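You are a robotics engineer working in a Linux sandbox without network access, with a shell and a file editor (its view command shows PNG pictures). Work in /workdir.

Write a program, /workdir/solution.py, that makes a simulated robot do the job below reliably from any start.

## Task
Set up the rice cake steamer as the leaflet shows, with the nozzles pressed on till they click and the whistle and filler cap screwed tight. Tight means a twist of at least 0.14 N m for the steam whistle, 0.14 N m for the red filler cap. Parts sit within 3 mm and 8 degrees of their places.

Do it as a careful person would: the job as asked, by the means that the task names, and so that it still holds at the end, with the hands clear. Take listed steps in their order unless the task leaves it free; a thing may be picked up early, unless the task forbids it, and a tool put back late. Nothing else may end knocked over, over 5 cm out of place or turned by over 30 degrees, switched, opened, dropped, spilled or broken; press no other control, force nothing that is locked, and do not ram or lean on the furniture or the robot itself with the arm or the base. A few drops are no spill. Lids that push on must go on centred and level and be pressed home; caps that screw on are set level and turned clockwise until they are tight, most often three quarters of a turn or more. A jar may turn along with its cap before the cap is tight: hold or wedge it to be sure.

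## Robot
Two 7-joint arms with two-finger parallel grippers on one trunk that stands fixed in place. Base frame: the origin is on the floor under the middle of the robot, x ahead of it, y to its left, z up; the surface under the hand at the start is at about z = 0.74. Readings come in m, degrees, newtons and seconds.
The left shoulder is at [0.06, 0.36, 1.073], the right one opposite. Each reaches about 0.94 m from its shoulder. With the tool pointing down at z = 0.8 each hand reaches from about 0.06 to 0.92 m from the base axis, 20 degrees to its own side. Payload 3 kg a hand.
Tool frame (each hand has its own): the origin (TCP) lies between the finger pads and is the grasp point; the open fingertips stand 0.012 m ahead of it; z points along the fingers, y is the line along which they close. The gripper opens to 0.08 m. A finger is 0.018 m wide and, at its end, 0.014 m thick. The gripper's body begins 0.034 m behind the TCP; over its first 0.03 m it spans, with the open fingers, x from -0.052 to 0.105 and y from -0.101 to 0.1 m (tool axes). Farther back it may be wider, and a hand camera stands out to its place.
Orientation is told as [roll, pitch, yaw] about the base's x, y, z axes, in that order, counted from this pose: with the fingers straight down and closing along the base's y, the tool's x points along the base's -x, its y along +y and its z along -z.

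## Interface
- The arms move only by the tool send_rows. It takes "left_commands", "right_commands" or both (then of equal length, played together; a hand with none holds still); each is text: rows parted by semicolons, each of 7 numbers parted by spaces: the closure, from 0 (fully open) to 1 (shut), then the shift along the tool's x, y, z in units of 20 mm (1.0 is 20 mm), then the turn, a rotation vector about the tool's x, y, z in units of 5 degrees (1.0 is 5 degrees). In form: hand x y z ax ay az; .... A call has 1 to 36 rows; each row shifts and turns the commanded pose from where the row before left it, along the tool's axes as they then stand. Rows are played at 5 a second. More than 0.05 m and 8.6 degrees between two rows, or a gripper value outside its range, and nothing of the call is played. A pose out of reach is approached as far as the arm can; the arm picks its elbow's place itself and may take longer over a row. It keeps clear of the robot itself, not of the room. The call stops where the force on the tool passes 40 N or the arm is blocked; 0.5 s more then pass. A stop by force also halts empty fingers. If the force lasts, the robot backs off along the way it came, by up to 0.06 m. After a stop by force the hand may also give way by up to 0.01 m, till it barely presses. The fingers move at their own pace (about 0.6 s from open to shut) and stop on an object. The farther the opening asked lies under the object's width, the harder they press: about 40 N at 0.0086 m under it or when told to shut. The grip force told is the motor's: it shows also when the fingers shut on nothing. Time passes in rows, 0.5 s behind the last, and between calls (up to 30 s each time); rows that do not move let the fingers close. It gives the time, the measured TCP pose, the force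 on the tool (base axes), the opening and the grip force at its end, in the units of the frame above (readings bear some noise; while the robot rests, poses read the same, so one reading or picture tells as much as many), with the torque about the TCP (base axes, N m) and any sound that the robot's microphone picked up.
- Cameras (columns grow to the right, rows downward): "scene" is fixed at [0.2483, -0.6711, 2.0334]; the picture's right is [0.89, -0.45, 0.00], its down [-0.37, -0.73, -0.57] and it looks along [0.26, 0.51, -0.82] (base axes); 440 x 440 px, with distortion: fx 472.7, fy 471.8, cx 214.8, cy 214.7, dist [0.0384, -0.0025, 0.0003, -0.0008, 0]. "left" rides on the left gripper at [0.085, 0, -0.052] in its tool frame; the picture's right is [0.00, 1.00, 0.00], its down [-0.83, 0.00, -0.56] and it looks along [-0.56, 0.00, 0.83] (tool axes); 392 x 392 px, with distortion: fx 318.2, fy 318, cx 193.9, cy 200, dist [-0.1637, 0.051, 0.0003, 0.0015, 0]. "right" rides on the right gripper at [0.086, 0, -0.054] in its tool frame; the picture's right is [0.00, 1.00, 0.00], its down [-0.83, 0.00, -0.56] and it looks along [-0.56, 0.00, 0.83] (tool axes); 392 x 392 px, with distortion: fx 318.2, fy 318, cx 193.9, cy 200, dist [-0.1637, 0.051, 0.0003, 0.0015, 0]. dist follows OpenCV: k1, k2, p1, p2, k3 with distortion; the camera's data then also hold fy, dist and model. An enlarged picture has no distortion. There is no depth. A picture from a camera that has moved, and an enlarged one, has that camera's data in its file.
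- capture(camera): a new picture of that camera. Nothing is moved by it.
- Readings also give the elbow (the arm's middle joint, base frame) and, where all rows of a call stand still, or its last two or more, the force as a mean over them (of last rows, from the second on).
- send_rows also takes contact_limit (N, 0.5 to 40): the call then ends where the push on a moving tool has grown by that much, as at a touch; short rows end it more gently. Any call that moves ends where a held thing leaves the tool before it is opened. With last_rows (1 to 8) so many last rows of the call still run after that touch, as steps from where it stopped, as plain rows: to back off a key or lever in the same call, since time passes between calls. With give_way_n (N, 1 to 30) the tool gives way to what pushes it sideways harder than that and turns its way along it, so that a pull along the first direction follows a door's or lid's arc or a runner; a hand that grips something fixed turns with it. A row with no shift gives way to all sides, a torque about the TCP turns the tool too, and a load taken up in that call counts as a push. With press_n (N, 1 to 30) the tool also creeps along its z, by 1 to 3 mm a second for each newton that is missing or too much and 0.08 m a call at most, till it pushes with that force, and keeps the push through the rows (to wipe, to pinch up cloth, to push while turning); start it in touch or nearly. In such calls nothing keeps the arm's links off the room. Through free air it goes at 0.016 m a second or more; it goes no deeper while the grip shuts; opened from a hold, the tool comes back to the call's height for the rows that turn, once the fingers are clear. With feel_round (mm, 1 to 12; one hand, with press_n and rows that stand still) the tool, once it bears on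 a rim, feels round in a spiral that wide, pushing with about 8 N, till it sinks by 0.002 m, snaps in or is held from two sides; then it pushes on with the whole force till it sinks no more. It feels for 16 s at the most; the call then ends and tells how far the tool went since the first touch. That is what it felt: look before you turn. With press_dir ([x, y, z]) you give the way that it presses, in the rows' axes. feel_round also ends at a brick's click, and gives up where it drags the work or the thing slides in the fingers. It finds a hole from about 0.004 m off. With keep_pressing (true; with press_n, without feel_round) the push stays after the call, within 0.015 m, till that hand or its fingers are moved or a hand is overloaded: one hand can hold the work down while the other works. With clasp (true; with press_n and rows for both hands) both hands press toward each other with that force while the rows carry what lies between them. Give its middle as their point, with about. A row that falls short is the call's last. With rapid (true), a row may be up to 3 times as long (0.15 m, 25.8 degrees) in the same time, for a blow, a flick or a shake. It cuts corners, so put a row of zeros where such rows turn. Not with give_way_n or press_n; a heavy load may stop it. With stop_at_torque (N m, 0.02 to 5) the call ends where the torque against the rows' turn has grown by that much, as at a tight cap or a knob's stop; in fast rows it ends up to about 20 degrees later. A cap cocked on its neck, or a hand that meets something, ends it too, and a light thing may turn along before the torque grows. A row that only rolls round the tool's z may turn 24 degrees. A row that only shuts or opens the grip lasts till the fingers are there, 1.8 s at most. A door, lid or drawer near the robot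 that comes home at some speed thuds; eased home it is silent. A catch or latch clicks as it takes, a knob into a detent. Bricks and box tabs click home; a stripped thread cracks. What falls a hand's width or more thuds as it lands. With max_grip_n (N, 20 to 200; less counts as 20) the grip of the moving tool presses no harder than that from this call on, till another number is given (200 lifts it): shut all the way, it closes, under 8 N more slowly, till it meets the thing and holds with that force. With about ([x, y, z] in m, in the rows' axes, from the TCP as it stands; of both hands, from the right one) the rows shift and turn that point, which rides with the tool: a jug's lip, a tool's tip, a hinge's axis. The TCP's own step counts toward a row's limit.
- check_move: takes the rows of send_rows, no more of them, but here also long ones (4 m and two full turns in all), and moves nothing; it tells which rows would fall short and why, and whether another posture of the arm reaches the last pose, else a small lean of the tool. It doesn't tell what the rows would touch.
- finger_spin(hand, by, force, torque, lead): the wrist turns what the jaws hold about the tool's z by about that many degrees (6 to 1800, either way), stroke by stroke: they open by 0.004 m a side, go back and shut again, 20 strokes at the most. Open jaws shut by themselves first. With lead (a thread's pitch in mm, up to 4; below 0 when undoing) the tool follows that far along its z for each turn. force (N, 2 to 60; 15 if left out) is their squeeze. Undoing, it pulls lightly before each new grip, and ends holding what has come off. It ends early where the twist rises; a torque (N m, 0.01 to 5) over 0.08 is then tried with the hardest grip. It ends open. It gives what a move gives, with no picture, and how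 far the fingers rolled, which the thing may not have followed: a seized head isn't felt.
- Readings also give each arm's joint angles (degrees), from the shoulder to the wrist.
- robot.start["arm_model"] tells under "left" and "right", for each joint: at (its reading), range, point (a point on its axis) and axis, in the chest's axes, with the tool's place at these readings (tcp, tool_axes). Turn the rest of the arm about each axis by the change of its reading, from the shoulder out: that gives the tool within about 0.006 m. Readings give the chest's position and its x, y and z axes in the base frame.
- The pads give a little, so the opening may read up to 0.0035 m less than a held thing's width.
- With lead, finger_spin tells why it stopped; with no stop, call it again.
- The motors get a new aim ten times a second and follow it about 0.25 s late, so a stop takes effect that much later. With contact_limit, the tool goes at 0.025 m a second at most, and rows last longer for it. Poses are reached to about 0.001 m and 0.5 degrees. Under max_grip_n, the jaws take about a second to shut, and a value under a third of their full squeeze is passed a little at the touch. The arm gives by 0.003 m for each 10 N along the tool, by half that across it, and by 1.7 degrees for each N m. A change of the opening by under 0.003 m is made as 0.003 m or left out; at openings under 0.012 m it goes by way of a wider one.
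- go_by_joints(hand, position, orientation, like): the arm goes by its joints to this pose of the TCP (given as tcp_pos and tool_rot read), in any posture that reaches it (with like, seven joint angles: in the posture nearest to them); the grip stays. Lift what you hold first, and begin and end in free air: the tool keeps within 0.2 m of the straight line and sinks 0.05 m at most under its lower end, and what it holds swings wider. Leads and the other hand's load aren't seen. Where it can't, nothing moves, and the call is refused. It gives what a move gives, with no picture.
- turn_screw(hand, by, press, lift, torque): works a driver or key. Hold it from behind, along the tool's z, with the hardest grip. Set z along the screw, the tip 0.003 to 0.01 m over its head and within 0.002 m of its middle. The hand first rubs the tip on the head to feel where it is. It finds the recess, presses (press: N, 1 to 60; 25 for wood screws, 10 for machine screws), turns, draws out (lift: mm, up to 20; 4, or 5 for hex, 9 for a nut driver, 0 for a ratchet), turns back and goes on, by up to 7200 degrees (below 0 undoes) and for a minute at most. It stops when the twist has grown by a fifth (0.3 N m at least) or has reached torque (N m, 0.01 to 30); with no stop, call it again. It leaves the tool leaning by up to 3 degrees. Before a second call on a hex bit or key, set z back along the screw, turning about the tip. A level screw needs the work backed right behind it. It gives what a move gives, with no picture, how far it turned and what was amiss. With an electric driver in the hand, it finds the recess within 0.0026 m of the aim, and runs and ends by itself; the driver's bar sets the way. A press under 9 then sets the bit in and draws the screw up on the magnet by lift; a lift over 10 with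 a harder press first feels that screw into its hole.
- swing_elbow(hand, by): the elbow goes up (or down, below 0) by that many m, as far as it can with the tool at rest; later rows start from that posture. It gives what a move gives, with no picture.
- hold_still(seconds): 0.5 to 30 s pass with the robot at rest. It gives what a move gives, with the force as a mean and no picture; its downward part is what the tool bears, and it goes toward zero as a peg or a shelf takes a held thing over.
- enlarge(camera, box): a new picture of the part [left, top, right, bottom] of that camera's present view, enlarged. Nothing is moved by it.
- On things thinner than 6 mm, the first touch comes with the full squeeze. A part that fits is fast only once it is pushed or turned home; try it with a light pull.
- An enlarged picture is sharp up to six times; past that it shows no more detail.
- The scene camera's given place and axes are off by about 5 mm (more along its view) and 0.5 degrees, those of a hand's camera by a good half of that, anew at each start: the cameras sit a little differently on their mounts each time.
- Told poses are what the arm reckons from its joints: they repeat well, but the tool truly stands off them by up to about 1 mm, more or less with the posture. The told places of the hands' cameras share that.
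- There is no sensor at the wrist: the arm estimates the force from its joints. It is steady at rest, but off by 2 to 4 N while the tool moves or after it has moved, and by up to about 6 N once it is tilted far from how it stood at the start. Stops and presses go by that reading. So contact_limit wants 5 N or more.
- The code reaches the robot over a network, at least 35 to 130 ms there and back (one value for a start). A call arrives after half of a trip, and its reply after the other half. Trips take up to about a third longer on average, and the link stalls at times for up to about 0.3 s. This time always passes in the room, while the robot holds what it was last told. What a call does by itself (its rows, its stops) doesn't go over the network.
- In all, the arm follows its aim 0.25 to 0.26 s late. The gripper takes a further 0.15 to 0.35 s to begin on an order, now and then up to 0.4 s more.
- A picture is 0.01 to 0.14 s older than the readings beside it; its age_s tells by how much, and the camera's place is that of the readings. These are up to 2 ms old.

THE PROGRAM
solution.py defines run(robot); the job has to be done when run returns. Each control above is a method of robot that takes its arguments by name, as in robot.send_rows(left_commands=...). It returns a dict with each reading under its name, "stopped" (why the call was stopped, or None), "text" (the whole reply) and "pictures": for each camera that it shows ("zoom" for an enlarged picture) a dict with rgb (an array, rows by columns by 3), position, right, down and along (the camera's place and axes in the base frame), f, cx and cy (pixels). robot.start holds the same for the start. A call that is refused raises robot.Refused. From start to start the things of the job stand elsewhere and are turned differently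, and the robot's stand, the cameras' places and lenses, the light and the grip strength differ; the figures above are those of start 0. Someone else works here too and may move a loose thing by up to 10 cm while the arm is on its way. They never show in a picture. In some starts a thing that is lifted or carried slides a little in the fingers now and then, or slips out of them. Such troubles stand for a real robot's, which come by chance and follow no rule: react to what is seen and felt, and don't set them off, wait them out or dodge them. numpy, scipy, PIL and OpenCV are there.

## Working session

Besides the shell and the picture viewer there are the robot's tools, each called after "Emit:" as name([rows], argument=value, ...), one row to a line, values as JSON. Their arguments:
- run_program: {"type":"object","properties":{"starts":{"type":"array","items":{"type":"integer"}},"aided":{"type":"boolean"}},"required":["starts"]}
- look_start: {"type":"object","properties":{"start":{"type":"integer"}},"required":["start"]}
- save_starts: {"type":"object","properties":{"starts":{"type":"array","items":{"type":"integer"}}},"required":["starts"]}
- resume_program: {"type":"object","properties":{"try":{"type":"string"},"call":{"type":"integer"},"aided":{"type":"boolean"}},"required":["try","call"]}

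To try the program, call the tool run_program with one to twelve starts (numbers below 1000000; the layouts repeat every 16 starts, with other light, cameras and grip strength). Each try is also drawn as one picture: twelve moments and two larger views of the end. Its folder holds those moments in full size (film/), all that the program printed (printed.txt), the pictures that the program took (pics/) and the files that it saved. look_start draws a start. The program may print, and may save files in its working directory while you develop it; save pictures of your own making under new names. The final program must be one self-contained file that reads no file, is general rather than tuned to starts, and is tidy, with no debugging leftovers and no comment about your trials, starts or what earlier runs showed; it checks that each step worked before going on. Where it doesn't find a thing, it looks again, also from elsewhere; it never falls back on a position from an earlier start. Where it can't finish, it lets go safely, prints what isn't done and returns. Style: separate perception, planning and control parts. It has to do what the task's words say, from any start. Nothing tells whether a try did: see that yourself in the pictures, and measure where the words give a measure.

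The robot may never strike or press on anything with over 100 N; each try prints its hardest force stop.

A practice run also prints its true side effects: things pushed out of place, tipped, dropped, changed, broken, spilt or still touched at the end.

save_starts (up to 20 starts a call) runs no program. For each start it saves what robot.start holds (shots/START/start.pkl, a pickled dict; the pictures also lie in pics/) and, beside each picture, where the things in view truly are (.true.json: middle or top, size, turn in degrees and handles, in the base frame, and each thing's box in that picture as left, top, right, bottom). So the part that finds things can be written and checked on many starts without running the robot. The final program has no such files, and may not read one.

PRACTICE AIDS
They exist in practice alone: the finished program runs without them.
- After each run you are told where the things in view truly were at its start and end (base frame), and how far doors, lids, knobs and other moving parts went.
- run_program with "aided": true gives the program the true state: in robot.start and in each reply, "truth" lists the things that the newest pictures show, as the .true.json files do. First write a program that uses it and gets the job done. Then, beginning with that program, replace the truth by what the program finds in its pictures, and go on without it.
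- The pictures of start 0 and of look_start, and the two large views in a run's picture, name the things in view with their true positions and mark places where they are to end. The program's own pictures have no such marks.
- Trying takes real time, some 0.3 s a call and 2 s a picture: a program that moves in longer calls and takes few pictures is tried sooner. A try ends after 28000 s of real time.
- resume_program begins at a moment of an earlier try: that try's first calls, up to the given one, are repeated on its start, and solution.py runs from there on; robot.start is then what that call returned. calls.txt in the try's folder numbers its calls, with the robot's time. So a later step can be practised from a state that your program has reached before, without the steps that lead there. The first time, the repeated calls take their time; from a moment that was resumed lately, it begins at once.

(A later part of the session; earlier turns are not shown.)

Emit:
resume_program(try="034_start95", call=695)

```text
start 95: the program ran to its end; ended at 2230 s after 1066 calls; force stops 0; side effects: none; picture: runs/035_start95/film.png
truly, at the start (base frame, m): steamer boiler middle [0.608, 0.086, 0.782], turned -179.0 degrees; steamer lid middle [0.679, 0.566, 0.76], turned 68.0 degrees; cake strainer middle [0.588, -0.22, 0.748], turned -15.0 degrees; bamboo mould middle [0.564, -0.052, 0.776], turned 89.0 degrees; cake strainer middle [0.783, -0.203, 0.748], turned 177.0 degrees; bamboo mould middle [0.552, -0.378, 0.776], turned -147.0 degrees; cake strainer middle [0.482, -0.115, 0.748], turned -40.0 degrees; bamboo mould middle [0.412, -0.164, 0.776], turned 33.0 degrees; cake strainer middle [0.507, -0.275, 0.748], turned -2.0 degrees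; bamboo mould middle [0.83, -0.27, 0.776], turned -162.0 degrees; cake pusher middle [0.666, -0.33, 0.803], turned -88.0 degrees; steam nozzle middle [0.595, 0.256, 0.749], turned 110.0 degrees; steam nozzle middle [0.701, 0.231, 0.749], turned -102.0 degrees; steam nozzle middle [0.753, 0.347, 0.749], turned -97.0 degrees; steam nozzle middle [0.588, 0.359, 0.749], turned -76.0 degrees; steam whistle middle [0.714, -0.045, 0.75], turned 44.0 degrees
truly, at the end (base frame, m): steamer boiler middle [0.605, 0.085, 0.782], turned -180.0 degrees; steamer lid middle [0.605, 0.085, 0.837], turned 180.0 degrees; cake strainer middle [0.588, -0.22, 0.748], turned -15.0 degrees; bamboo mould middle [0.564, -0.052, 0.776], turned 89.0 degrees; bamboo mould middle [0.552, -0.378, 0.776], turned -147.0 degrees; cake strainer middle [0.482, -0.115, 0.748], turned -40.0 degrees; bamboo mould middle [0.412, -0.164, 0.776], turned 33.0 degrees; cake strainer middle [0.507, -0.275, 0.748], turned -2.0 degrees; bamboo mould middle [0.353, 0.2, 0.776], turned -92.0 degrees; cake pusher middle [0.392, -0.288, 0.748], turned 44.0 degrees; steam nozzle middle [0.595, 0.256, 0.749], turned 110.0 degrees; steam nozzle middle [0.701, 0.231, 0.749], turned -102.0 degrees; steam nozzle middle [0.753, 0.347, 0.749], turned -97.0 degrees; steam nozzle middle [0.588, 0.359, 0.749], turned -76.0 degrees; steam whistle middle [0.55, 0.051, 0.858], turned 79.0 degrees; red filler cap middle [0.695, 0.052, 0.835], turned 56.0 degrees
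Trouble with the lid: the lid does not sit where it should.
Trouble with the lid: the boiler is not where it was.
Trouble with the lid: the boiler is not where it was.
Trouble with the lid: the boiler is not where it was.
Trouble with the lid: the boiler is not where it was.
Trouble with the filler cap: no filler cap is to be seen.
```

```bash
cd /workdir; grep -E 'TROUBLE|PLAN|SURVEY|INSERT|GONE|REVIEW|TWIST|locate (boiler|lid)|locate_held lid|seated|spin|fing|STATE' runs/035_start95/log.txt | cut -c1-170 | head -70
```

```text
STATE 695 stock cpu 1 real 470
    locate lid [1, 2, 3, 4, 5, 6, 7, 8] s0.23 n1639 [2.5 -4.8 -0.1](0.2 -0.4 -0.0)
SURVEY 1 8 missing ['filler cap'] changed ['lid [634.7 82.0 845.7] t1']
SURVEY 1 16 missing ['filler cap'] changed []
STATE 793 lid 0 cpu 249 real 804
PLAN lid [634.4 81.8 845.4] t1 mount left lean1 op32 c1.4/2.9
    locate boiler [18, 19, 20] s0.68 n169 [-1.9 -3.3 1.3](0.1 0.0 -0.3)
    locate lid [21] s0.71 n252 [1.1 -1.9 0.1](-0.6 0.0 -0.2)
    locate lid [22] s0.70 n98 [-0.3 0.4 -0.2](-0.2 -0.2 -0.1)
    locate lid [21, 22] s0.68 n345 [-0.0 0.2 -0.1](-0.2 -0.1 0.0)
    locate_held lid [23] s0.70 n110 [0.1 0.3 -0.2](0.9 -0.2 0.0)
    locate_held lid [24] s0.72 n104 [0.1 0.0 -0.1](0.0 0.0 0.0)
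INSERT lid True [2.5 2.9 -3.1](-0.0 -0.3 1.7) lean1
    locate lid [25] s0.70 n245 [0.3 -0.1 -2.3](-0.4 0.2 -0.0)
TROUBLE do the lid does not sit where it should
STATE 854 stock cpu 255 real 895
SURVEY 26 33 missing ['filler cap'] changed []
SURVEY 26 41 missing ['filler cap'] changed []
STATE 952 lid 0 cpu 491 real 1237
PLAN lid [605.9 86.5 840.3] t0 mount left lean0 op32 c1.4/2.9
    locate boiler [43, 44, 45] s0.00 n0 [0.0 0.0 0.0](0.0 0.0 0.0)
TROUBLE do the boiler is not where it was
STATE 984 stock cpu 494 real 1282
SURVEY 46 53 missing ['filler cap'] changed []
SURVEY 46 61 missing ['filler cap'] changed []
STATE 1082 lid 0 cpu 681 real 1548
PLAN lid [606.6 85.2 840.2] t0 mount left lean0 op32 c2.4/3.8
    locate boiler [63, 64, 65] s0.00 n0 [0.0 0.0 0.0](0.0 0.0 0.0)
TROUBLE do the boiler is not where it was
STATE 1111 stock cpu 684 real 1581
SURVEY 66 73 missing ['filler cap'] changed []
SURVEY 66 81 missing ['filler cap'] changed []
STATE 1209 lid 0 cpu 875 real 1844
PLAN lid [608.1 84.7 840.1] t0 mount left lean0 op32 c2.4/3.8
    locate boiler [83, 84, 85] s0.36 n47 [-0.2 -0.0 -0.0](-0.0 -0.0 0.3)
TROUBLE do the boiler is not where it was
STATE 1238 stock cpu 878 real 1878
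SURVEY 86 93 missing ['filler cap'] changed []
SURVEY 86 101 missing ['filler cap'] changed []
STATE 1336 lid 0 cpu 1076 real 2154
PLAN lid [608.6 85.7 840.2] t0 mount right lean0 op32 c2.4/3.9
    locate boiler [103, 104, 105] s0.00 n0 [0.0 0.0 0.0](0.0 0.0 0.0)
TROUBLE do the boiler is not where it was
STATE 1368 stock cpu 1079 real 2198
SURVEY 106 113 missing ['filler cap'] changed []
SURVEY 106 121 missing ['filler cap'] changed []
STATE 1466 lid 0 cpu 1276 real 2477
PLAN lid [605.6 86.5 840.3] t0 mount right lean0 op32 c2.5/3.9
    locate boiler [123, 124, 125] s0.81 n99 [-0.0 1.8 -0.1](0.0 -0.0 0.2)
    locate lid [126] s0.80 n261 [0.7 0.0 -3.5](0.1 -0.0 0.1)
    locate lid [127] s0.66 n134 [-0.1 0.3 0.1](-0.1 0.0 -0.1)
    locate lid [126, 127] s0.76 n405 [-0.1 0.1 -0.1](0.1 0.0 0.0)
    locate_held lid [128] s0.69 n130 [-0.3 -0.2 3.1](0.3 0.3 -0.1)
    locate_held lid [129] s0.72 n131 [0.1 -0.0 -0.0](-0.0 0.0 -0.1)
INSERT lid True [0.2 0.4 -1.2](-0.0 0.0 0.3) lean0
    locate lid [130] s0.77 n266 [-0.4 -0.2 -1.3](-0.1 0.5 0.2)
STATE 1523 filler cap 0 cpu 1282 real 2548
TROUBLE do no filler cap is to be seen
STATE 1524 stock cpu 1282 real 2549
    locate lid [131, 132, 133, 134, 135, 136, 137, 138] s0.48 n1631 [1.9 -1.7 0.6](0.6 0.2 -0.4)
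SURVEY 131 138 missing ['filler cap'] changed []
    seated review True filler cap [140] s0.90 n116 [-0.4 0.5 1.0](0.3 1.9 0.0)
    seated review False whistle [141] s0.10 n187 [-3.0 2.6 -0.0](13.3 1.5 179.5)
    seated review False nozzle [142] s0.04 n322 [1.0 0.3 0.0](-0.0 0.2 0.0)
    seated review False nozzle [143] s0.05 n309 [-3.3 -1.7 -0.1](0.1 -0.3 -0.0)
    seated review False nozzle [144] s0.04 n317 [-0.6 0.5 -0.0](-0.0 -0.0 -0.0)
    seated review False nozzle [145] s0.06 n325 [0.5 0.3 -0.1](-0.0 -0.1 0.0)
    seated review False pusher [146] s0.07 n129 [0.6 -1.5 0.0](-0.3 -0.2 0.0)
REVIEW changed [('lid', 0), ('filler cap', 0)]
    locate lid [131, 132, 133, 134, 135, 136, 137, 138] s0.55 n1459 [-0.2 0.5 1.7](0.5 0.3 -0.2)
```

```bash
cd /workdir && ls && wc -l src/*.py && cat src/35_scene.py
```

```text
both.sh
build.py
data
dev
e1.py
e2.py
e3.py
ed.py
endv.py
final.py
fits.pkl
lg.sh
log.txt
mont.py
pics
runs
seg.sh
sf.py
shots
sm.py
solution.py
src
st.py
start0
sv.py
t1.py
t10.py
t11.py
t12.py
t13.py
t14.py
t15.py
t16.py
t17.py
t18.py
t19.py
t2.py
t20.py
t21.py
t22.py
t23.py
t24.py
t25.py
t26.py
t27.py
t28.py
t29.py
t3.py
t30.py
t31.py
t32.py
t33.py
t34.py
t35.py
t36.py
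t37.py
t4.py
t5.py
t6.py
t7.py
t8.py
t9.py
tdrop.py
tdrop2.py
tfind.py
tlid.py
tmap.py
tmp
tplan.py
truth.py
tsurv.py
    83 src/00_head.py
   106 src/10_shape.py
   172 src/12_kinds.py
   202 src/20_view.py
   106 src/25_locate.py
   318 src/30_find.py
   133 src/35_scene.py
   155 src/40_reach.py
   335 src/42_plan.py
   149 src/50_arm.py
   362 src/55_work.py
   118 src/60_job.py
  2239 total
class Scene:
    """What is known of the table and of the things on it."""

    def __init__(self):
        self.table = None
        self.things = []
        self.mounted = {}       # (kind, seat): the thing that sits there
        self.fast = set()       # those of them that need no more pressing or screwing
        self.first_seen = {}    # kind: where its middle was

    def the(self, kind):
        return next((thing for thing in self.things if thing.kind is kind), None)

    def steamer(self):
        return [self.the(BOILER), *self.mounted.values()]

    def loose(self, *kinds):
        fixed = self.steamer() if self.mounted else [self.the(BOILER), *self.riders()]
        return [thing for thing in self.things if thing.kind in kinds and thing not in fixed]

    def riders(self):
        """The parts that show on their seats, and so may be fast to the lid."""
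        return [thing for thing in self.things if thing.kind in PARTS and any(
            length((thing.pose - self.place(thing.kind, seat))[:3, 3]) < 12 * MM for seat in thing.kind.seats)]

    def place(self, kind, seat):
        return self.the(BOILER if kind is LID else LID).pose @ shift(*np.multiply(seat, MM))

    def bearer(self, kind, seat):
        """The thing that a part goes onto."""
        nozzle = self.mounted.get((NOZZLE, (*seat[:2], FOOT)))
        return self.the(BOILER) if kind is LID else nozzle or self.the(LID)

    def ready(self, kind, seat):
        """Whether all that lies under the seat is in place."""
        under = [step for step in STEPS[:STEPS.index((kind, seat))] if step[0] is LID or step[1][:2] == seat[:2]]
        return all(map(self.done, under))

    def covered(self, kind, seat):
        return any(step in self.mounted and step[1][:2] == seat[:2] for step in STEPS[STEPS.index((kind, seat)) + 1:])

    def done(self, step):
        return self.mounted.get(step) in self.fast

    def mount(self, thing, seat, fast):
        self.mounted[thing.kind, seat] = thing
        self.things += [thing] * (thing not in self.things)
        self.fast = self.fast | {thing} if fast else self.fast - {thing}

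    def levelled(self, pose):
        """The pose of a lid that is down in the boiler, at the place of this one."""
        return shift(*pose[:2, 3], self.place(*STEPS[0])[2, 3]) @ turn(Z, heading(pose[:3, 0]))

    def note_lid(self, pose):
        """Notes the pose of the mounted lid, and whether it is still down or rides on the boiler's rim."""
        lid, level = self.the(LID), self.levelled(pose)
        down = transform(pose - level, LID.shape.corners)[:, 2].max() < 0.75 * SKIRT * MM
        self.move(lid, pose)
        lid.pose = level if down else pose
        self.mount(lid, *LID.seats, down)

    def topmost(self, thing):
        """The loose part that lies on the thing, or else the thing itself."""
        return next((other for other in self.loose(*PARTS)
                     if other.bottom > thing.bottom + 5 * MM and gap(other, [thing.body]) < 5 * MM), thing)

    def move(self, thing, pose):
        """Notes a thing's new pose. What belongs to the steamer slides as one."""
        if thing not in self.steamer():
            thing.pose = pose
            return
        spin = turn(Z, heading(pose[:3, 0]) - heading(thing.pose[:3, 0]))
        change = shift(*pose[:2, 3]) @ spin @ shift(*-thing.pose[:2, 3])
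        for each in self.steamer():
            each.pose = change @ each.pose

    def glimpse(self, thing, pose):
        """Notes a pose that was seen from afar: not its height, and for the steamer only a clear change."""
        if thing.bottom < TABLE_Z + 3 * MM:
            pose = shift(z=TABLE_Z - Thing(thing.kind, pose).bottom) @ pose
        else:
            pose = shift(z=thing.pose[2, 3] - pose[2, 3]) @ pose
        if thing not in self.mounted.values():
            thing.pose = pose
        elif length(transform(pose - thing.pose, thing.kind.shape.corners)[:, :2]).max() > 5 * MM:
            self.move(thing, pose)

    def missing(self):
        return [kind for kind in (*BIG_THINGS, *PARTS)
                if sum(thing.kind is kind for thing in self.things) < max(len(kind.seats), 1)]

    def survey(self, views):
        """Finds all things anew in views of the whole table."""
        self.table = find_table(views) if self.table is None else self.table
        if self.table is None:
            return
        found = self.find_steamer(views) if self.mounted else []
        for kind in 2 * BIG_THINGS:     # twice, as each shows more clearly once its neighbours are known
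            if not any(thing.kind is kind for thing in found):
                rests = LID_RESTS if kind is LID else [np.eye(4)]
                found += filter(None, [find_big(kind, views, self.table, bodies(found), rests)])
        boiler, self.things = self.the(BOILER), found
        if boiler and not self.the(BOILER) and self.the(LID) and self.the(LID).bottom > TABLE_Z + 0.05:
            found.append(boiler)        # hidden under the lid
        self.things = found + PartFinder(views, self.table, found).find()
        for thing in self.things:
            self.glimpse(thing, thing.pose)
            self.first_seen.setdefault(thing.kind, thing.middle)

    def find_steamer(self, views):
        """The things of the steamer, brought up to date. If the lid has come off the boiler, nothing is mounted."""
        lid, rests = self.the(LID), [shift(z=LID.seats[0][2] * MM), *LID_RESTS]
        fit = locate(lid, views, bodies(self.steamer(), lid))
        seen = fit if fit.support > 0.5 else find_big(LID, views, self.table, [], rests)
        if seen and seen is not fit and abs(seen.pose - self.levelled(seen.pose))[2, 3] > 0.75 * SKIRT * MM:
            self.mounted = {}
            return []
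        if seen:
            self.glimpse(lid, seen.pose)
        return self.steamer()

    def refresh(self, view):
        """Corrects the places of the things in a near view. Gives those that are not where they were."""
        gone = []
        for thing in [self.the(LID), *self.loose(RACK, *PARTS)] + [self.the(BOILER)] * (not self.mounted):
            others = bodies(self.things, thing)
            if Trace(*thing.body, view, others).share > 0.7:
                fit = locate(thing, [view], others)
                if fit.support > 0.35:
                    self.glimpse(thing, fit.pose)
                else:
                    gone.append(thing)
        return gone
```

```bash
cd /workdir && cat src/60_job.py
```

```text
# ======================================================================================================
# The job
# ======================================================================================================

class Job:
    """Goes through the leaflet's steps. After a trouble it frees the hands, takes stock and tries again."""
    TROUBLES_A_STEP, TROUBLES_IN_ALL = 6, 24
    TRANSFERS_A_TRY = 8

    def __init__(self, robot):
        self.worker = Worker(robot)
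        self.scene, self.planner = self.worker.scene, self.worker.planner
        self.troubles = {step: [] for step in STEPS}
        self.failures = (Trouble, robot.Refused)
        self.wary = False       # whether things may have been moved unseen since the last survey

    def next_step(self):
        """The first open step that has not been given up and whose part has something to go onto."""
        return next((step for step in STEPS if not self.scene.done(step) and self.scene.ready(*step)
                     and len(self.troubles[step]) < self.TROUBLES_A_STEP), None)

    def choose(self, kind, seat):
        """The next transfer, planned on a close look at the thing that it takes."""
        if not self.scene.loose(kind):
            raise Trouble(f'no {kind.name} is to be seen')
        inspected = []
        while True:
            choices = [thing for thing in inspected if thing.kind is kind], self.scene.loose(kind)
            transfers = (self.planner.next_transfer(things, seat) for things in choices if things)
            transfer = next((transfer for transfer in transfers if transfer.thing), None)
            if not transfer:
                raise Trouble(f'no hand can get at the {kind.name}')
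            if transfer.thing in inspected:
                return transfer
            self.worker.inspect(transfer, self.wary)
            inspected.append(transfer.thing)

    def carry_out(self, transfer, seat):
        worker = self.worker
        if transfer.ending == 'slide':
            worker.slide(transfer)
        elif transfer.ending == 'set down':
            worker.pick_up(transfer)
            worker.set_down()
        else:
            if transfer.thing.kind is LID:
                worker.sight_boiler(transfer)
            worker.pick_up(transfer)
            worker.mount(seat)

    def bring(self, kind, seat):
        for _ in range(self.TRANSFERS_A_TRY):
            transfer = self.choose(kind, seat)
            self.wary = True
            with contextlib.suppress(Replan):
                self.carry_out(transfer, seat)
            if (kind, seat) in self.scene.mounted:
                return
        raise Trouble(f'the {kind.name} cannot be taken so that it goes in')

    def do(self, kind, seat):
        if any(big in self.scene.missing() for big in BIG_THINGS):
            raise Trouble('the steamer and what stands by it are not all to be seen')
        if (kind, seat) not in self.scene.mounted:
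            self.bring(kind, seat)
        elif kind is LID:
            self.worker.settle_lid()
        if not self.scene.done((kind, seat)):
            self.worker.fasten(self.scene.mounted[kind, seat], seat)

    def free_hands(self):
        worker = self.worker
        for get_rid in worker.put_away, worker.set_down, worker.set_down:
            try:
                if worker.held and worker.arm.width > 3 * MM:
                    get_rid()
            except self.failures:
                self.planner.shunned.append(worker.venture)
        try:
            worker.let_go()
        except self.failures:
            worker.arm.straighten()

    def take_stock(self, thorough=False):
        self.wary = False
        for _ in range(3):
            try:
                return self.worker.survey(thorough)
            except self.failures:
                self.free_hands()

    def run(self):
        self.take_stock()
        while (step := self.next_step()) and sum(map(len, self.troubles.values())) < self.TROUBLES_IN_ALL:
            try:
                self.do(*step)
                if not self.next_step() and not self.worker.review():
                    raise Trouble('not all parts are as they were left')
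            except self.failures as trouble:
                print(f'Trouble with the {step[0].name}: {trouble}.')
                self.troubles[step].append(trouble)
                self.planner.shunned.append(self.worker.venture)
                self.free_hands()
                self.take_stock(thorough=len(self.troubles[step]) % 2 == 0)

    def report(self):
        undone = [step for step in STEPS if not self.scene.done(step)]
        for kind, seat in undone:
            number = f' {kind.seats.index(seat) + 1}' if len(kind.seats) > 1 else ''
            print(f'Not done: {kind.name}{number} ({(self.troubles[kind, seat] or ["it was not got to"])[-1]}).')
        if not undone:
            print('The steamer is set up.')


def run(robot):
    job = Job(robot)
    job.run()
    job.report()
```

```bash
cd /workdir && cat src/55_work.py
```

```text
class Worker:
    """What the two arms can do with things. One works while the other waits, and the scene is kept up to date."""
    TIGHT = 0.17        # N m; a fifth more than is asked, as the torque reading is noisy
    PRESS = 30          # N; more than any nozzle takes to click
    HEADROOM = 0.1      # more than the height of any loose thing

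    def __init__(self, robot):
        self.arms = {side: Arm(robot, side) for side in PARKED}
        self.scene = Scene()
        self.planner = Planner({side: arm.chain for side, arm in self.arms.items()}, self.scene)
        self.arm = self.arms['left']            # the one that works
        self.held, self.grasp = None, None
        self.source = None                      # the pose from which the held thing was taken
        self.venture = np.eye(4)                # the tool's pose at the grasp or the goal that was last made for
        self.turned = collections.Counter()     # how far each part on a thread has been screwed down

    # Getting about

    def move(self, pose):
        """Takes the working hand over all things to the pose, with room for what it holds to swing between the pads.

        As loose things may have been moved unseen, it feels its way down once it is among them.
        """
        arm, points = self.arm, hand_points(round(self.arm.width, 3))
        if self.scene.table is None:
            return arm.go(pose)
        if self.held:
            load = transform(self.grasp.hold, self.held.kind.shape.surface(6 * MM))
            points = np.vstack([points, *(transform(turn(Y, swing), load) for swing in (-35, 0, 35))])
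        depth = max(TABLE_Z + self.HEADROOM - transform(pose, points)[:, 2].min(), 0)
        step = 0.03 if self.held else 0.045
        arm.travel(route(arm.chain, self.planner.relief(self.held), arm.aim, shift(z=depth) @ pose, points, step))
        if depth and not arm.feel(pose, limit=10):
            raise Trouble(f'the {arm.side} hand met something on its way down')

    def park(self):
        self.move(PARKED[self.arm.side])
        self.arm.straighten()

    def use(self, side):
        if side != self.arm.side and length(self.arm.aim[:3, 3] - PARKED[self.arm.side][:3, 3]) > 0.01:
            self.park()
        self.arm = self.arms[side]

    # Looking

    def survey(self, thorough):
        """Finds all things anew. If thorough, or if some do not show, it looks again from other places."""
        views = []
        for side in sorted(self.arms, key=lambda side: side != self.arm.side):
            self.use(side)
            self.park()
        for lookouts in LOOKOUTS, OTHER_LOOKOUTS:
            for side, arm in self.arms.items():
                arm.opening = FULL_OPENING
                for lookout in lookouts[side]:
                    arm.go(lookout, 0.045)
                    if arm.mount is NOMINAL_MOUNT:
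                        arm.calibrate()
                    views.append(arm.look_around())
                arm.go(PARKED[side], 0.045)
                arm.straighten()
            self.scene.survey(views)
            if self.scene.mounted and not self.review():
                self.scene.survey(views)
            if not (thorough or self.scene.missing()):
                return

    def look_from(self, side, pose):
        self.use(side)
        self.move(pose)
        self.arm.straighten()
        return self.arm.look_around()

    def overlook_steamer(self):
        scene, lid = self.scene, self.scene.the(LID)
        side, pose = self.planner.over_steamer()
        self.arms[side].opening = FULL_OPENING
        fit = locate_lid(scene.levelled(lid.pose), self.look_from(side, pose), bodies(scene.things, lid))
        if fit.support < 0.5:
            raise Trouble('the lid is not where it was')
        scene.note_lid(fit.pose)

    def review(self):
        """Looks from above at the seats on which parts may sit loosely. Tells whether they are as it was noted."""
        scene, noted = self.scene, set(self.scene.mounted)
        self.overlook_steamer()
        for step in STEPS[1:]:
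            kind, seat = step
            if not scene.ready(*step) or scene.covered(*step) or scene.done(step) and kind.fixing != 'set':
                continue
            expected = Thing(kind, shift(z=kind.travel * MM) @ scene.place(*step))
            view, others = self.arm.look_at(expected.body), bodies(scene.steamer(), scene.mounted.get(step))
            if Trace(*expected.body, view, others).share > 0.5:
                thing = scene.mounted.pop(step, expected)
                if is_seated(expected, view, others):
                    scene.mount(thing, seat, kind.fixing == 'set')
        self.park()
        return noted == set(scene.mounted)

    def inspect(self, transfer, wary):
        """Brings the places of a thing and its neighbours up to date. If wary, any change counts as a trouble."""
        self.venture = transfer.grasp.tool
        gone = self.scene.refresh(self.look_from(transfer.grasp.side, self.planner.vantage(transfer.grasp)))
        if gone and wary:
            raise Trouble(f'the {gone[0].kind.name} is not where it was')

    def in_sight(self, thing, view):
        """Whether enough of the thing should show in the view to tell where it is."""
        return len(Trace(*thing.body, view, bodies(self.scene.things, thing)).points) >= 30

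    def sight(self, thing, views, search=4 * MM):
        """Brings a thing's place up to date from close views."""
        fit = locate(thing, views, bodies(self.scene.things, thing), search)
        if fit.support < 0.5 or fit.count < 20:
            raise Trouble(f'the {thing.kind.name} is not where it was')
        return fit.pose

    def sight_boiler(self, transfer):
        """Measures the boiler's place with the hand posed as it will be with the lid, which then hides it."""
        boiler, side = self.scene.the(BOILER), transfer.grasp.side
        tool = transfer.goals[0] @ inverse(transfer.grasp.hold)
        views = [self.look_from(side, shift(*along * boiler.pose[:2, 0], 0.07) @ tool) for along in (0.09, 0, -0.09)]
        boiler.pose = self.sight(boiler, views, 8 * MM)

    def look_at_held(self, *also):
        """Measures how the thing lies in the hand. Gives the view, which takes in the other bodies, too."""
        arm, thing = self.arm, self.held
        if abs(arm.width - self.grasp.width + MM) > 4 * MM:
            raise Trouble(f'the {thing.kind.name} has slipped in the fingers')
        thing.pose = arm.pose @ self.grasp.hold
        view = arm.look_around() if thing.kind is LID else arm.look_at(thing.body, *also)
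        fit = locate_held(thing, view, arm.pose, bodies(self.scene.things, thing))
        if fit.support < 0.45:
            raise Trouble(f'the {thing.kind.name} lies askew in the fingers')
        thing.pose, self.grasp = fit.pose, replace(self.grasp, hold=inverse(arm.pose) @ fit.pose)
        return view

    # Taking and setting down

    def reach_round(self, thing, grasp):
        """Brings the open fingers round the thing, keeping an eye on it."""
        self.use(grasp.side)
        self.venture = grasp.tool
        arm, point = self.arm, transform(inverse(thing.pose), grasp.tool[:3, 3])

        def tool():
            return shift(*transform(thing.pose, point)[:2] - grasp.tool[:2, 3]) @ grasp.tool

        self.move(shift(z=0.06) @ grasp.tool)
        arm.set_jaws(grasp.opening)
        above, planned_axis = arm.look_at(thing.body), thing.pose[:3, 2]
        thing.pose = self.sight(thing, [above], 8 * MM)
        if is_reversed(thing, above):
            thing.pose = thing.flipped
        if angle_between(thing.pose[:3, 2], planned_axis) > 15:
            raise Replan(f'the {thing.kind.name} does not lie as was thought')
        arrived = arm.feel(shift(z=0.04) @ tool()) and arm.feel(tool())
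        if not arrived and arm.pose[2, 3] > grasp.tool[2, 3] + 3 * MM:
            raise Trouble(f'the hand met something over the {thing.kind.name}')
        close = arm.look_at(thing.body)
        if self.in_sight(thing, close):
            self.sight(thing, [close])
            thing.pose = self.sight(thing, [above, close])
            arm.feel(tool())

    def take(self, thing, grasp):
        self.reach_round(thing, grasp)
        self.arm.shut()
        if abs(self.arm.width - grasp.width + MM) > 4 * MM:
            raise Trouble(f'the fingers did not shut on the {thing.kind.name} as they should')

    def pick_up(self, transfer):
        """Lifts the thing a little. If it slides to the pads' edges, which then close further, it is put back."""
        arm, thing = self.arms[transfer.grasp.side], transfer.thing
        self.take(thing, transfer.grasp)
        self.held, self.grasp, self.source, width = thing, transfer.grasp, thing.pose, arm.width
        arm.go(shift(z=0.03) @ arm.aim, 0.01)
        if 1.5 * MM < width - arm.width < width / 2:
            arm.feel(shift(z=-0.03) @ arm.aim, limit=6)
            self.let_go()
            self.planner.shunned.append(self.venture)
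            raise Replan(f'the {thing.kind.name} has slid to the fingertips')
        self.look_at_held()

    def let_go(self):
        """Opens the fingers and draws them off upward."""
        arm = self.arm
        if arm.opening < arm.width - 2 * MM:
            arm.set_jaws(arm.width + PLAY + MM)
        self.held = None
        arm.go(shift(z=0.06) @ arm.aim, 0.02)

    def put_away(self):
        """Gets rid of the held thing. The lid needs so much room that it goes back to where it lay, if it lay flat."""
        flat = tilt_of(self.source) < 3 and self.source[2, 3] < TABLE_Z + 4 * MM
        self.set_down([self.source] if flat and self.held.kind is LID else [])

    def set_down(self, goals=()):
        """Sets the held thing on the table: in one of these poses if it can, else at a free place."""
        arm, thing = self.arm, self.held
        transfer = self.planner.laying_down(thing, self.grasp, goals)
        if not transfer.thing:
            raise Trouble(f'there is no place to set the {thing.kind.name} down')
        goal = transfer.goals[0]
        self.venture = goal @ inverse(self.grasp.hold)
        self.move(shift(z=0.025) @ self.venture)
        with contextlib.suppress(Trouble):
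            self.look_at_held()
        arm.feel(shift(z=0.015) @ goal @ inverse(self.grasp.hold))
        arm.feel(shift(z=-0.01) @ goal @ inverse(self.grasp.hold), limit=6)
        thing.pose = come_to_rest(thing.kind, goal)
        self.let_go()

    def slide(self, transfer):
        """Slides the steamer over the table by the lid's knob."""
        lid, way = transfer.thing, shift(*(transfer.goals[0] - transfer.thing.pose)[:3, 3])
        self.take(lid, transfer.grasp)
        before = self.arm.pose
        self.arm.go(way @ self.arm.aim, 3 * MM)
        self.scene.move(lid, shift(*(self.arm.pose - before)[:2, 3]) @ lid.pose)
        self.let_go()

    # Mounting

    def aim_at(self, seat):
        """Holds the part over its seat. Gives the part's pose on the seat, as it is seen from there."""
        thing, kind, scene = self.held, self.held.kind, self.scene
        bearer = scene.bearer(kind, seat)
        for _ in range(3):
            hold, transfer = self.grasp.hold, self.planner.mounting(thing, self.grasp, seat)
            if transfer.cost == np.inf:
                break
            goal = transfer.goals[0]
            self.venture = goal @ inverse(hold)
            self.move(self.planner.hover(thing, self.grasp, self.venture))
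            view = self.look_at_held((kind.shape, goal))
            if length(difference(self.grasp.hold, hold)[3:]) < np.radians(3):
                hidden = kind is LID or not self.in_sight(bearer, view)
                return goal if hidden else self.sight(bearer, [view], 6 * MM) @ inverse(bearer.pose) @ goal
        raise Trouble(f'the {kind.name} cannot be set in as it is held')

    def insert(self, goal):
        """Lowers the held part till it bears. Tells whether it has gone into its place, not onto the rim of that.

        A part that may have caught there counts as in, since it would lift the lid if it were drawn back.
        """
        arm, kind = self.arm, self.held.kind
        home = goal @ inverse(self.grasp.hold)

        def height():
            return (arm.pose - home)[2, 3] / MM

        arm.go(shift(z=(kind.sinks + 25) * MM) @ home, 0.01)
        for level, limit, step in (kind.sinks + 12, 8, 5), (kind.sinks + 4, 8, 5), (-6, 6, 3):
            if not arm.feel(shift(z=level * MM) @ home, limit, step * MM):
                break
        if kind.travel + 2.5 < height() < kind.sinks + 4:
            arm.press(9, 3)
        if kind.enters < height() < kind.sinks + 4:
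            arm.press(9, feel_round=4)
        return -5 < height() < (kind.sinks if kind.fixing == 'screw' else kind.enters) or self.clicked()

    def press_home(self, home):
        """Presses the held nozzle on. Tells whether it clicked, or else stays down with the tool at that height."""
        for options in {}, {'feel_round': 3}:
            if not self.clicked():
                self.arm.press(self.PRESS, 2, **options)
        return self.clicked() or self.arm.pose[2, 3] < home + 1.5 * MM

    def clicked(self):
        return any('snap' in sound or 'click' in sound for sound in self.arm.heard)

    def mount(self, seat):
        """Sets the held part on its seat, and looks whether it has stayed there."""
        arm, thing, kind = self.arm, self.held, self.held.kind
        for _ in range(1 if kind is LID else 3):
            goal = self.aim_at(seat)
            arm.heard.clear()
            if self.insert(goal):
                break
            self.planner.shunned.append(self.venture)
            arm.go(shift(z=0.03) @ arm.aim, 0.01)
        else:
            raise Trouble(f'the {kind.name} does not go into its place')
        home = goal @ inverse(self.grasp.hold)
        fast = kind.fixing == 'set' or kind.fixing == 'press' and self.press_home(home[2, 3])
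        thing.pose = shift(*(arm.pose - home)[:2, 3], 0 if fast else kind.travel * MM) @ goal
        self.let_go()
        if kind is LID:
            self.check_lid(thing, seat)
        elif not self.clicked():
            self.check_seat(thing)
        self.scene.mount(thing, seat, fast)

    def check_lid(self, lid, seat):
        seen = self.sight(lid, [self.arm.look_around()])
        if length((seen - self.scene.place(LID, seat))[:3, 3]) > 4 * MM:
            raise Trouble('the lid does not sit where it should')
        lid.pose = self.scene.levelled(seen)

    def settle_lid(self):
        """Brings a lid that has come up onto the boiler's rim back down, and looks what still sits on it."""
        lid, transfer = self.scene.the(LID), self.planner.settling()
        if transfer.thing:
            self.slide(transfer)
            lid.pose = self.scene.levelled(lid.pose)
            self.survey(thorough=False)
        if lid not in self.scene.fast:
            raise Trouble('the lid rides on the rim of the boiler')

    def check_seat(self, thing):
        if not is_seated(thing, self.arm.look_at(thing.body), bodies(self.scene.things, thing)):
            raise Trouble(f'the {thing.kind.name} does not sit where it should')

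    def fasten(self, thing, seat):
        """Presses or screws on a part that sits loosely on its seat, and looks where that has left the steamer."""
        kind, scene, travel = thing.kind, self.scene, thing.kind.travel * MM
        thing.pose = shift(z=travel) @ scene.place(kind, seat)
        grasp = self.planner.grasp_in_place(kind, thing.pose, self.planner.relief(thing))
        if not grasp:
            raise Trouble(f'no hand can get at the {kind.name} on its seat')
        self.reach_round(thing, grasp)
        self.arm.heard.clear()
        if kind.fixing == 'press':
            self.arm.shut()
        fast = self.press_home(grasp.tool[2, 3] - travel) if kind.fixing == 'press' else self.screw_tight(thing)
        self.let_go()
        if not fast:
            raise Trouble(f'the {kind.name} has not gone fast')
        scene.move(scene.the(LID), self.sight(scene.the(LID), [self.arm.look_around()], 8 * MM))
        thing.pose = scene.place(kind, seat)
        self.check_seat(thing)
        scene.mount(thing, seat, fast)

    def screw_tight(self, thing):
        """Runs the part between the open fingers down its thread. Tells whether it then bears the twist asked.

        A part that jams before half of its way is cocked, and is backed off again.
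        """
        arm, kind = self.arm, thing.kind
        start = shift(*(thing.pose - arm.aim)[:2, 3]) @ arm.aim
        arm.feel(start)
        for _ in range(6):
            rolled, stiff = arm.spin(1440, force=15, torque=0.2, lead=kind.pitch)
            self.turned[thing] += rolled
            cocked = stiff and self.turned[thing] < 180 * kind.travel / kind.pitch
            if cocked:
                arm.spin(-self.turned.pop(thing) - 120, force=40, lead=-kind.pitch)
            arm.feel(shift(*start[:3, 3] - arm.aim[:3, 3] - 3 * MM * Z * (not cocked)) @ arm.aim)
            if stiff and not cocked and self.twist_borne(kind) > self.TIGHT:
                return True
        return False

    def twist_borne(self, kind):
        """The torque (N m) that the part bears, in a grip that slips before it could strip the thread."""
        arm = self.arm
        idle = np.mean(arm.twist(4))
        arm.shut(0.85 / (kind.grips[0][1] * MM))
        torque = np.mean(arm.twist(12, enough=idle + 0.28)[-5:]) - idle
        arm.set_jaws(arm.width + PLAY + MM)
        return torque
```

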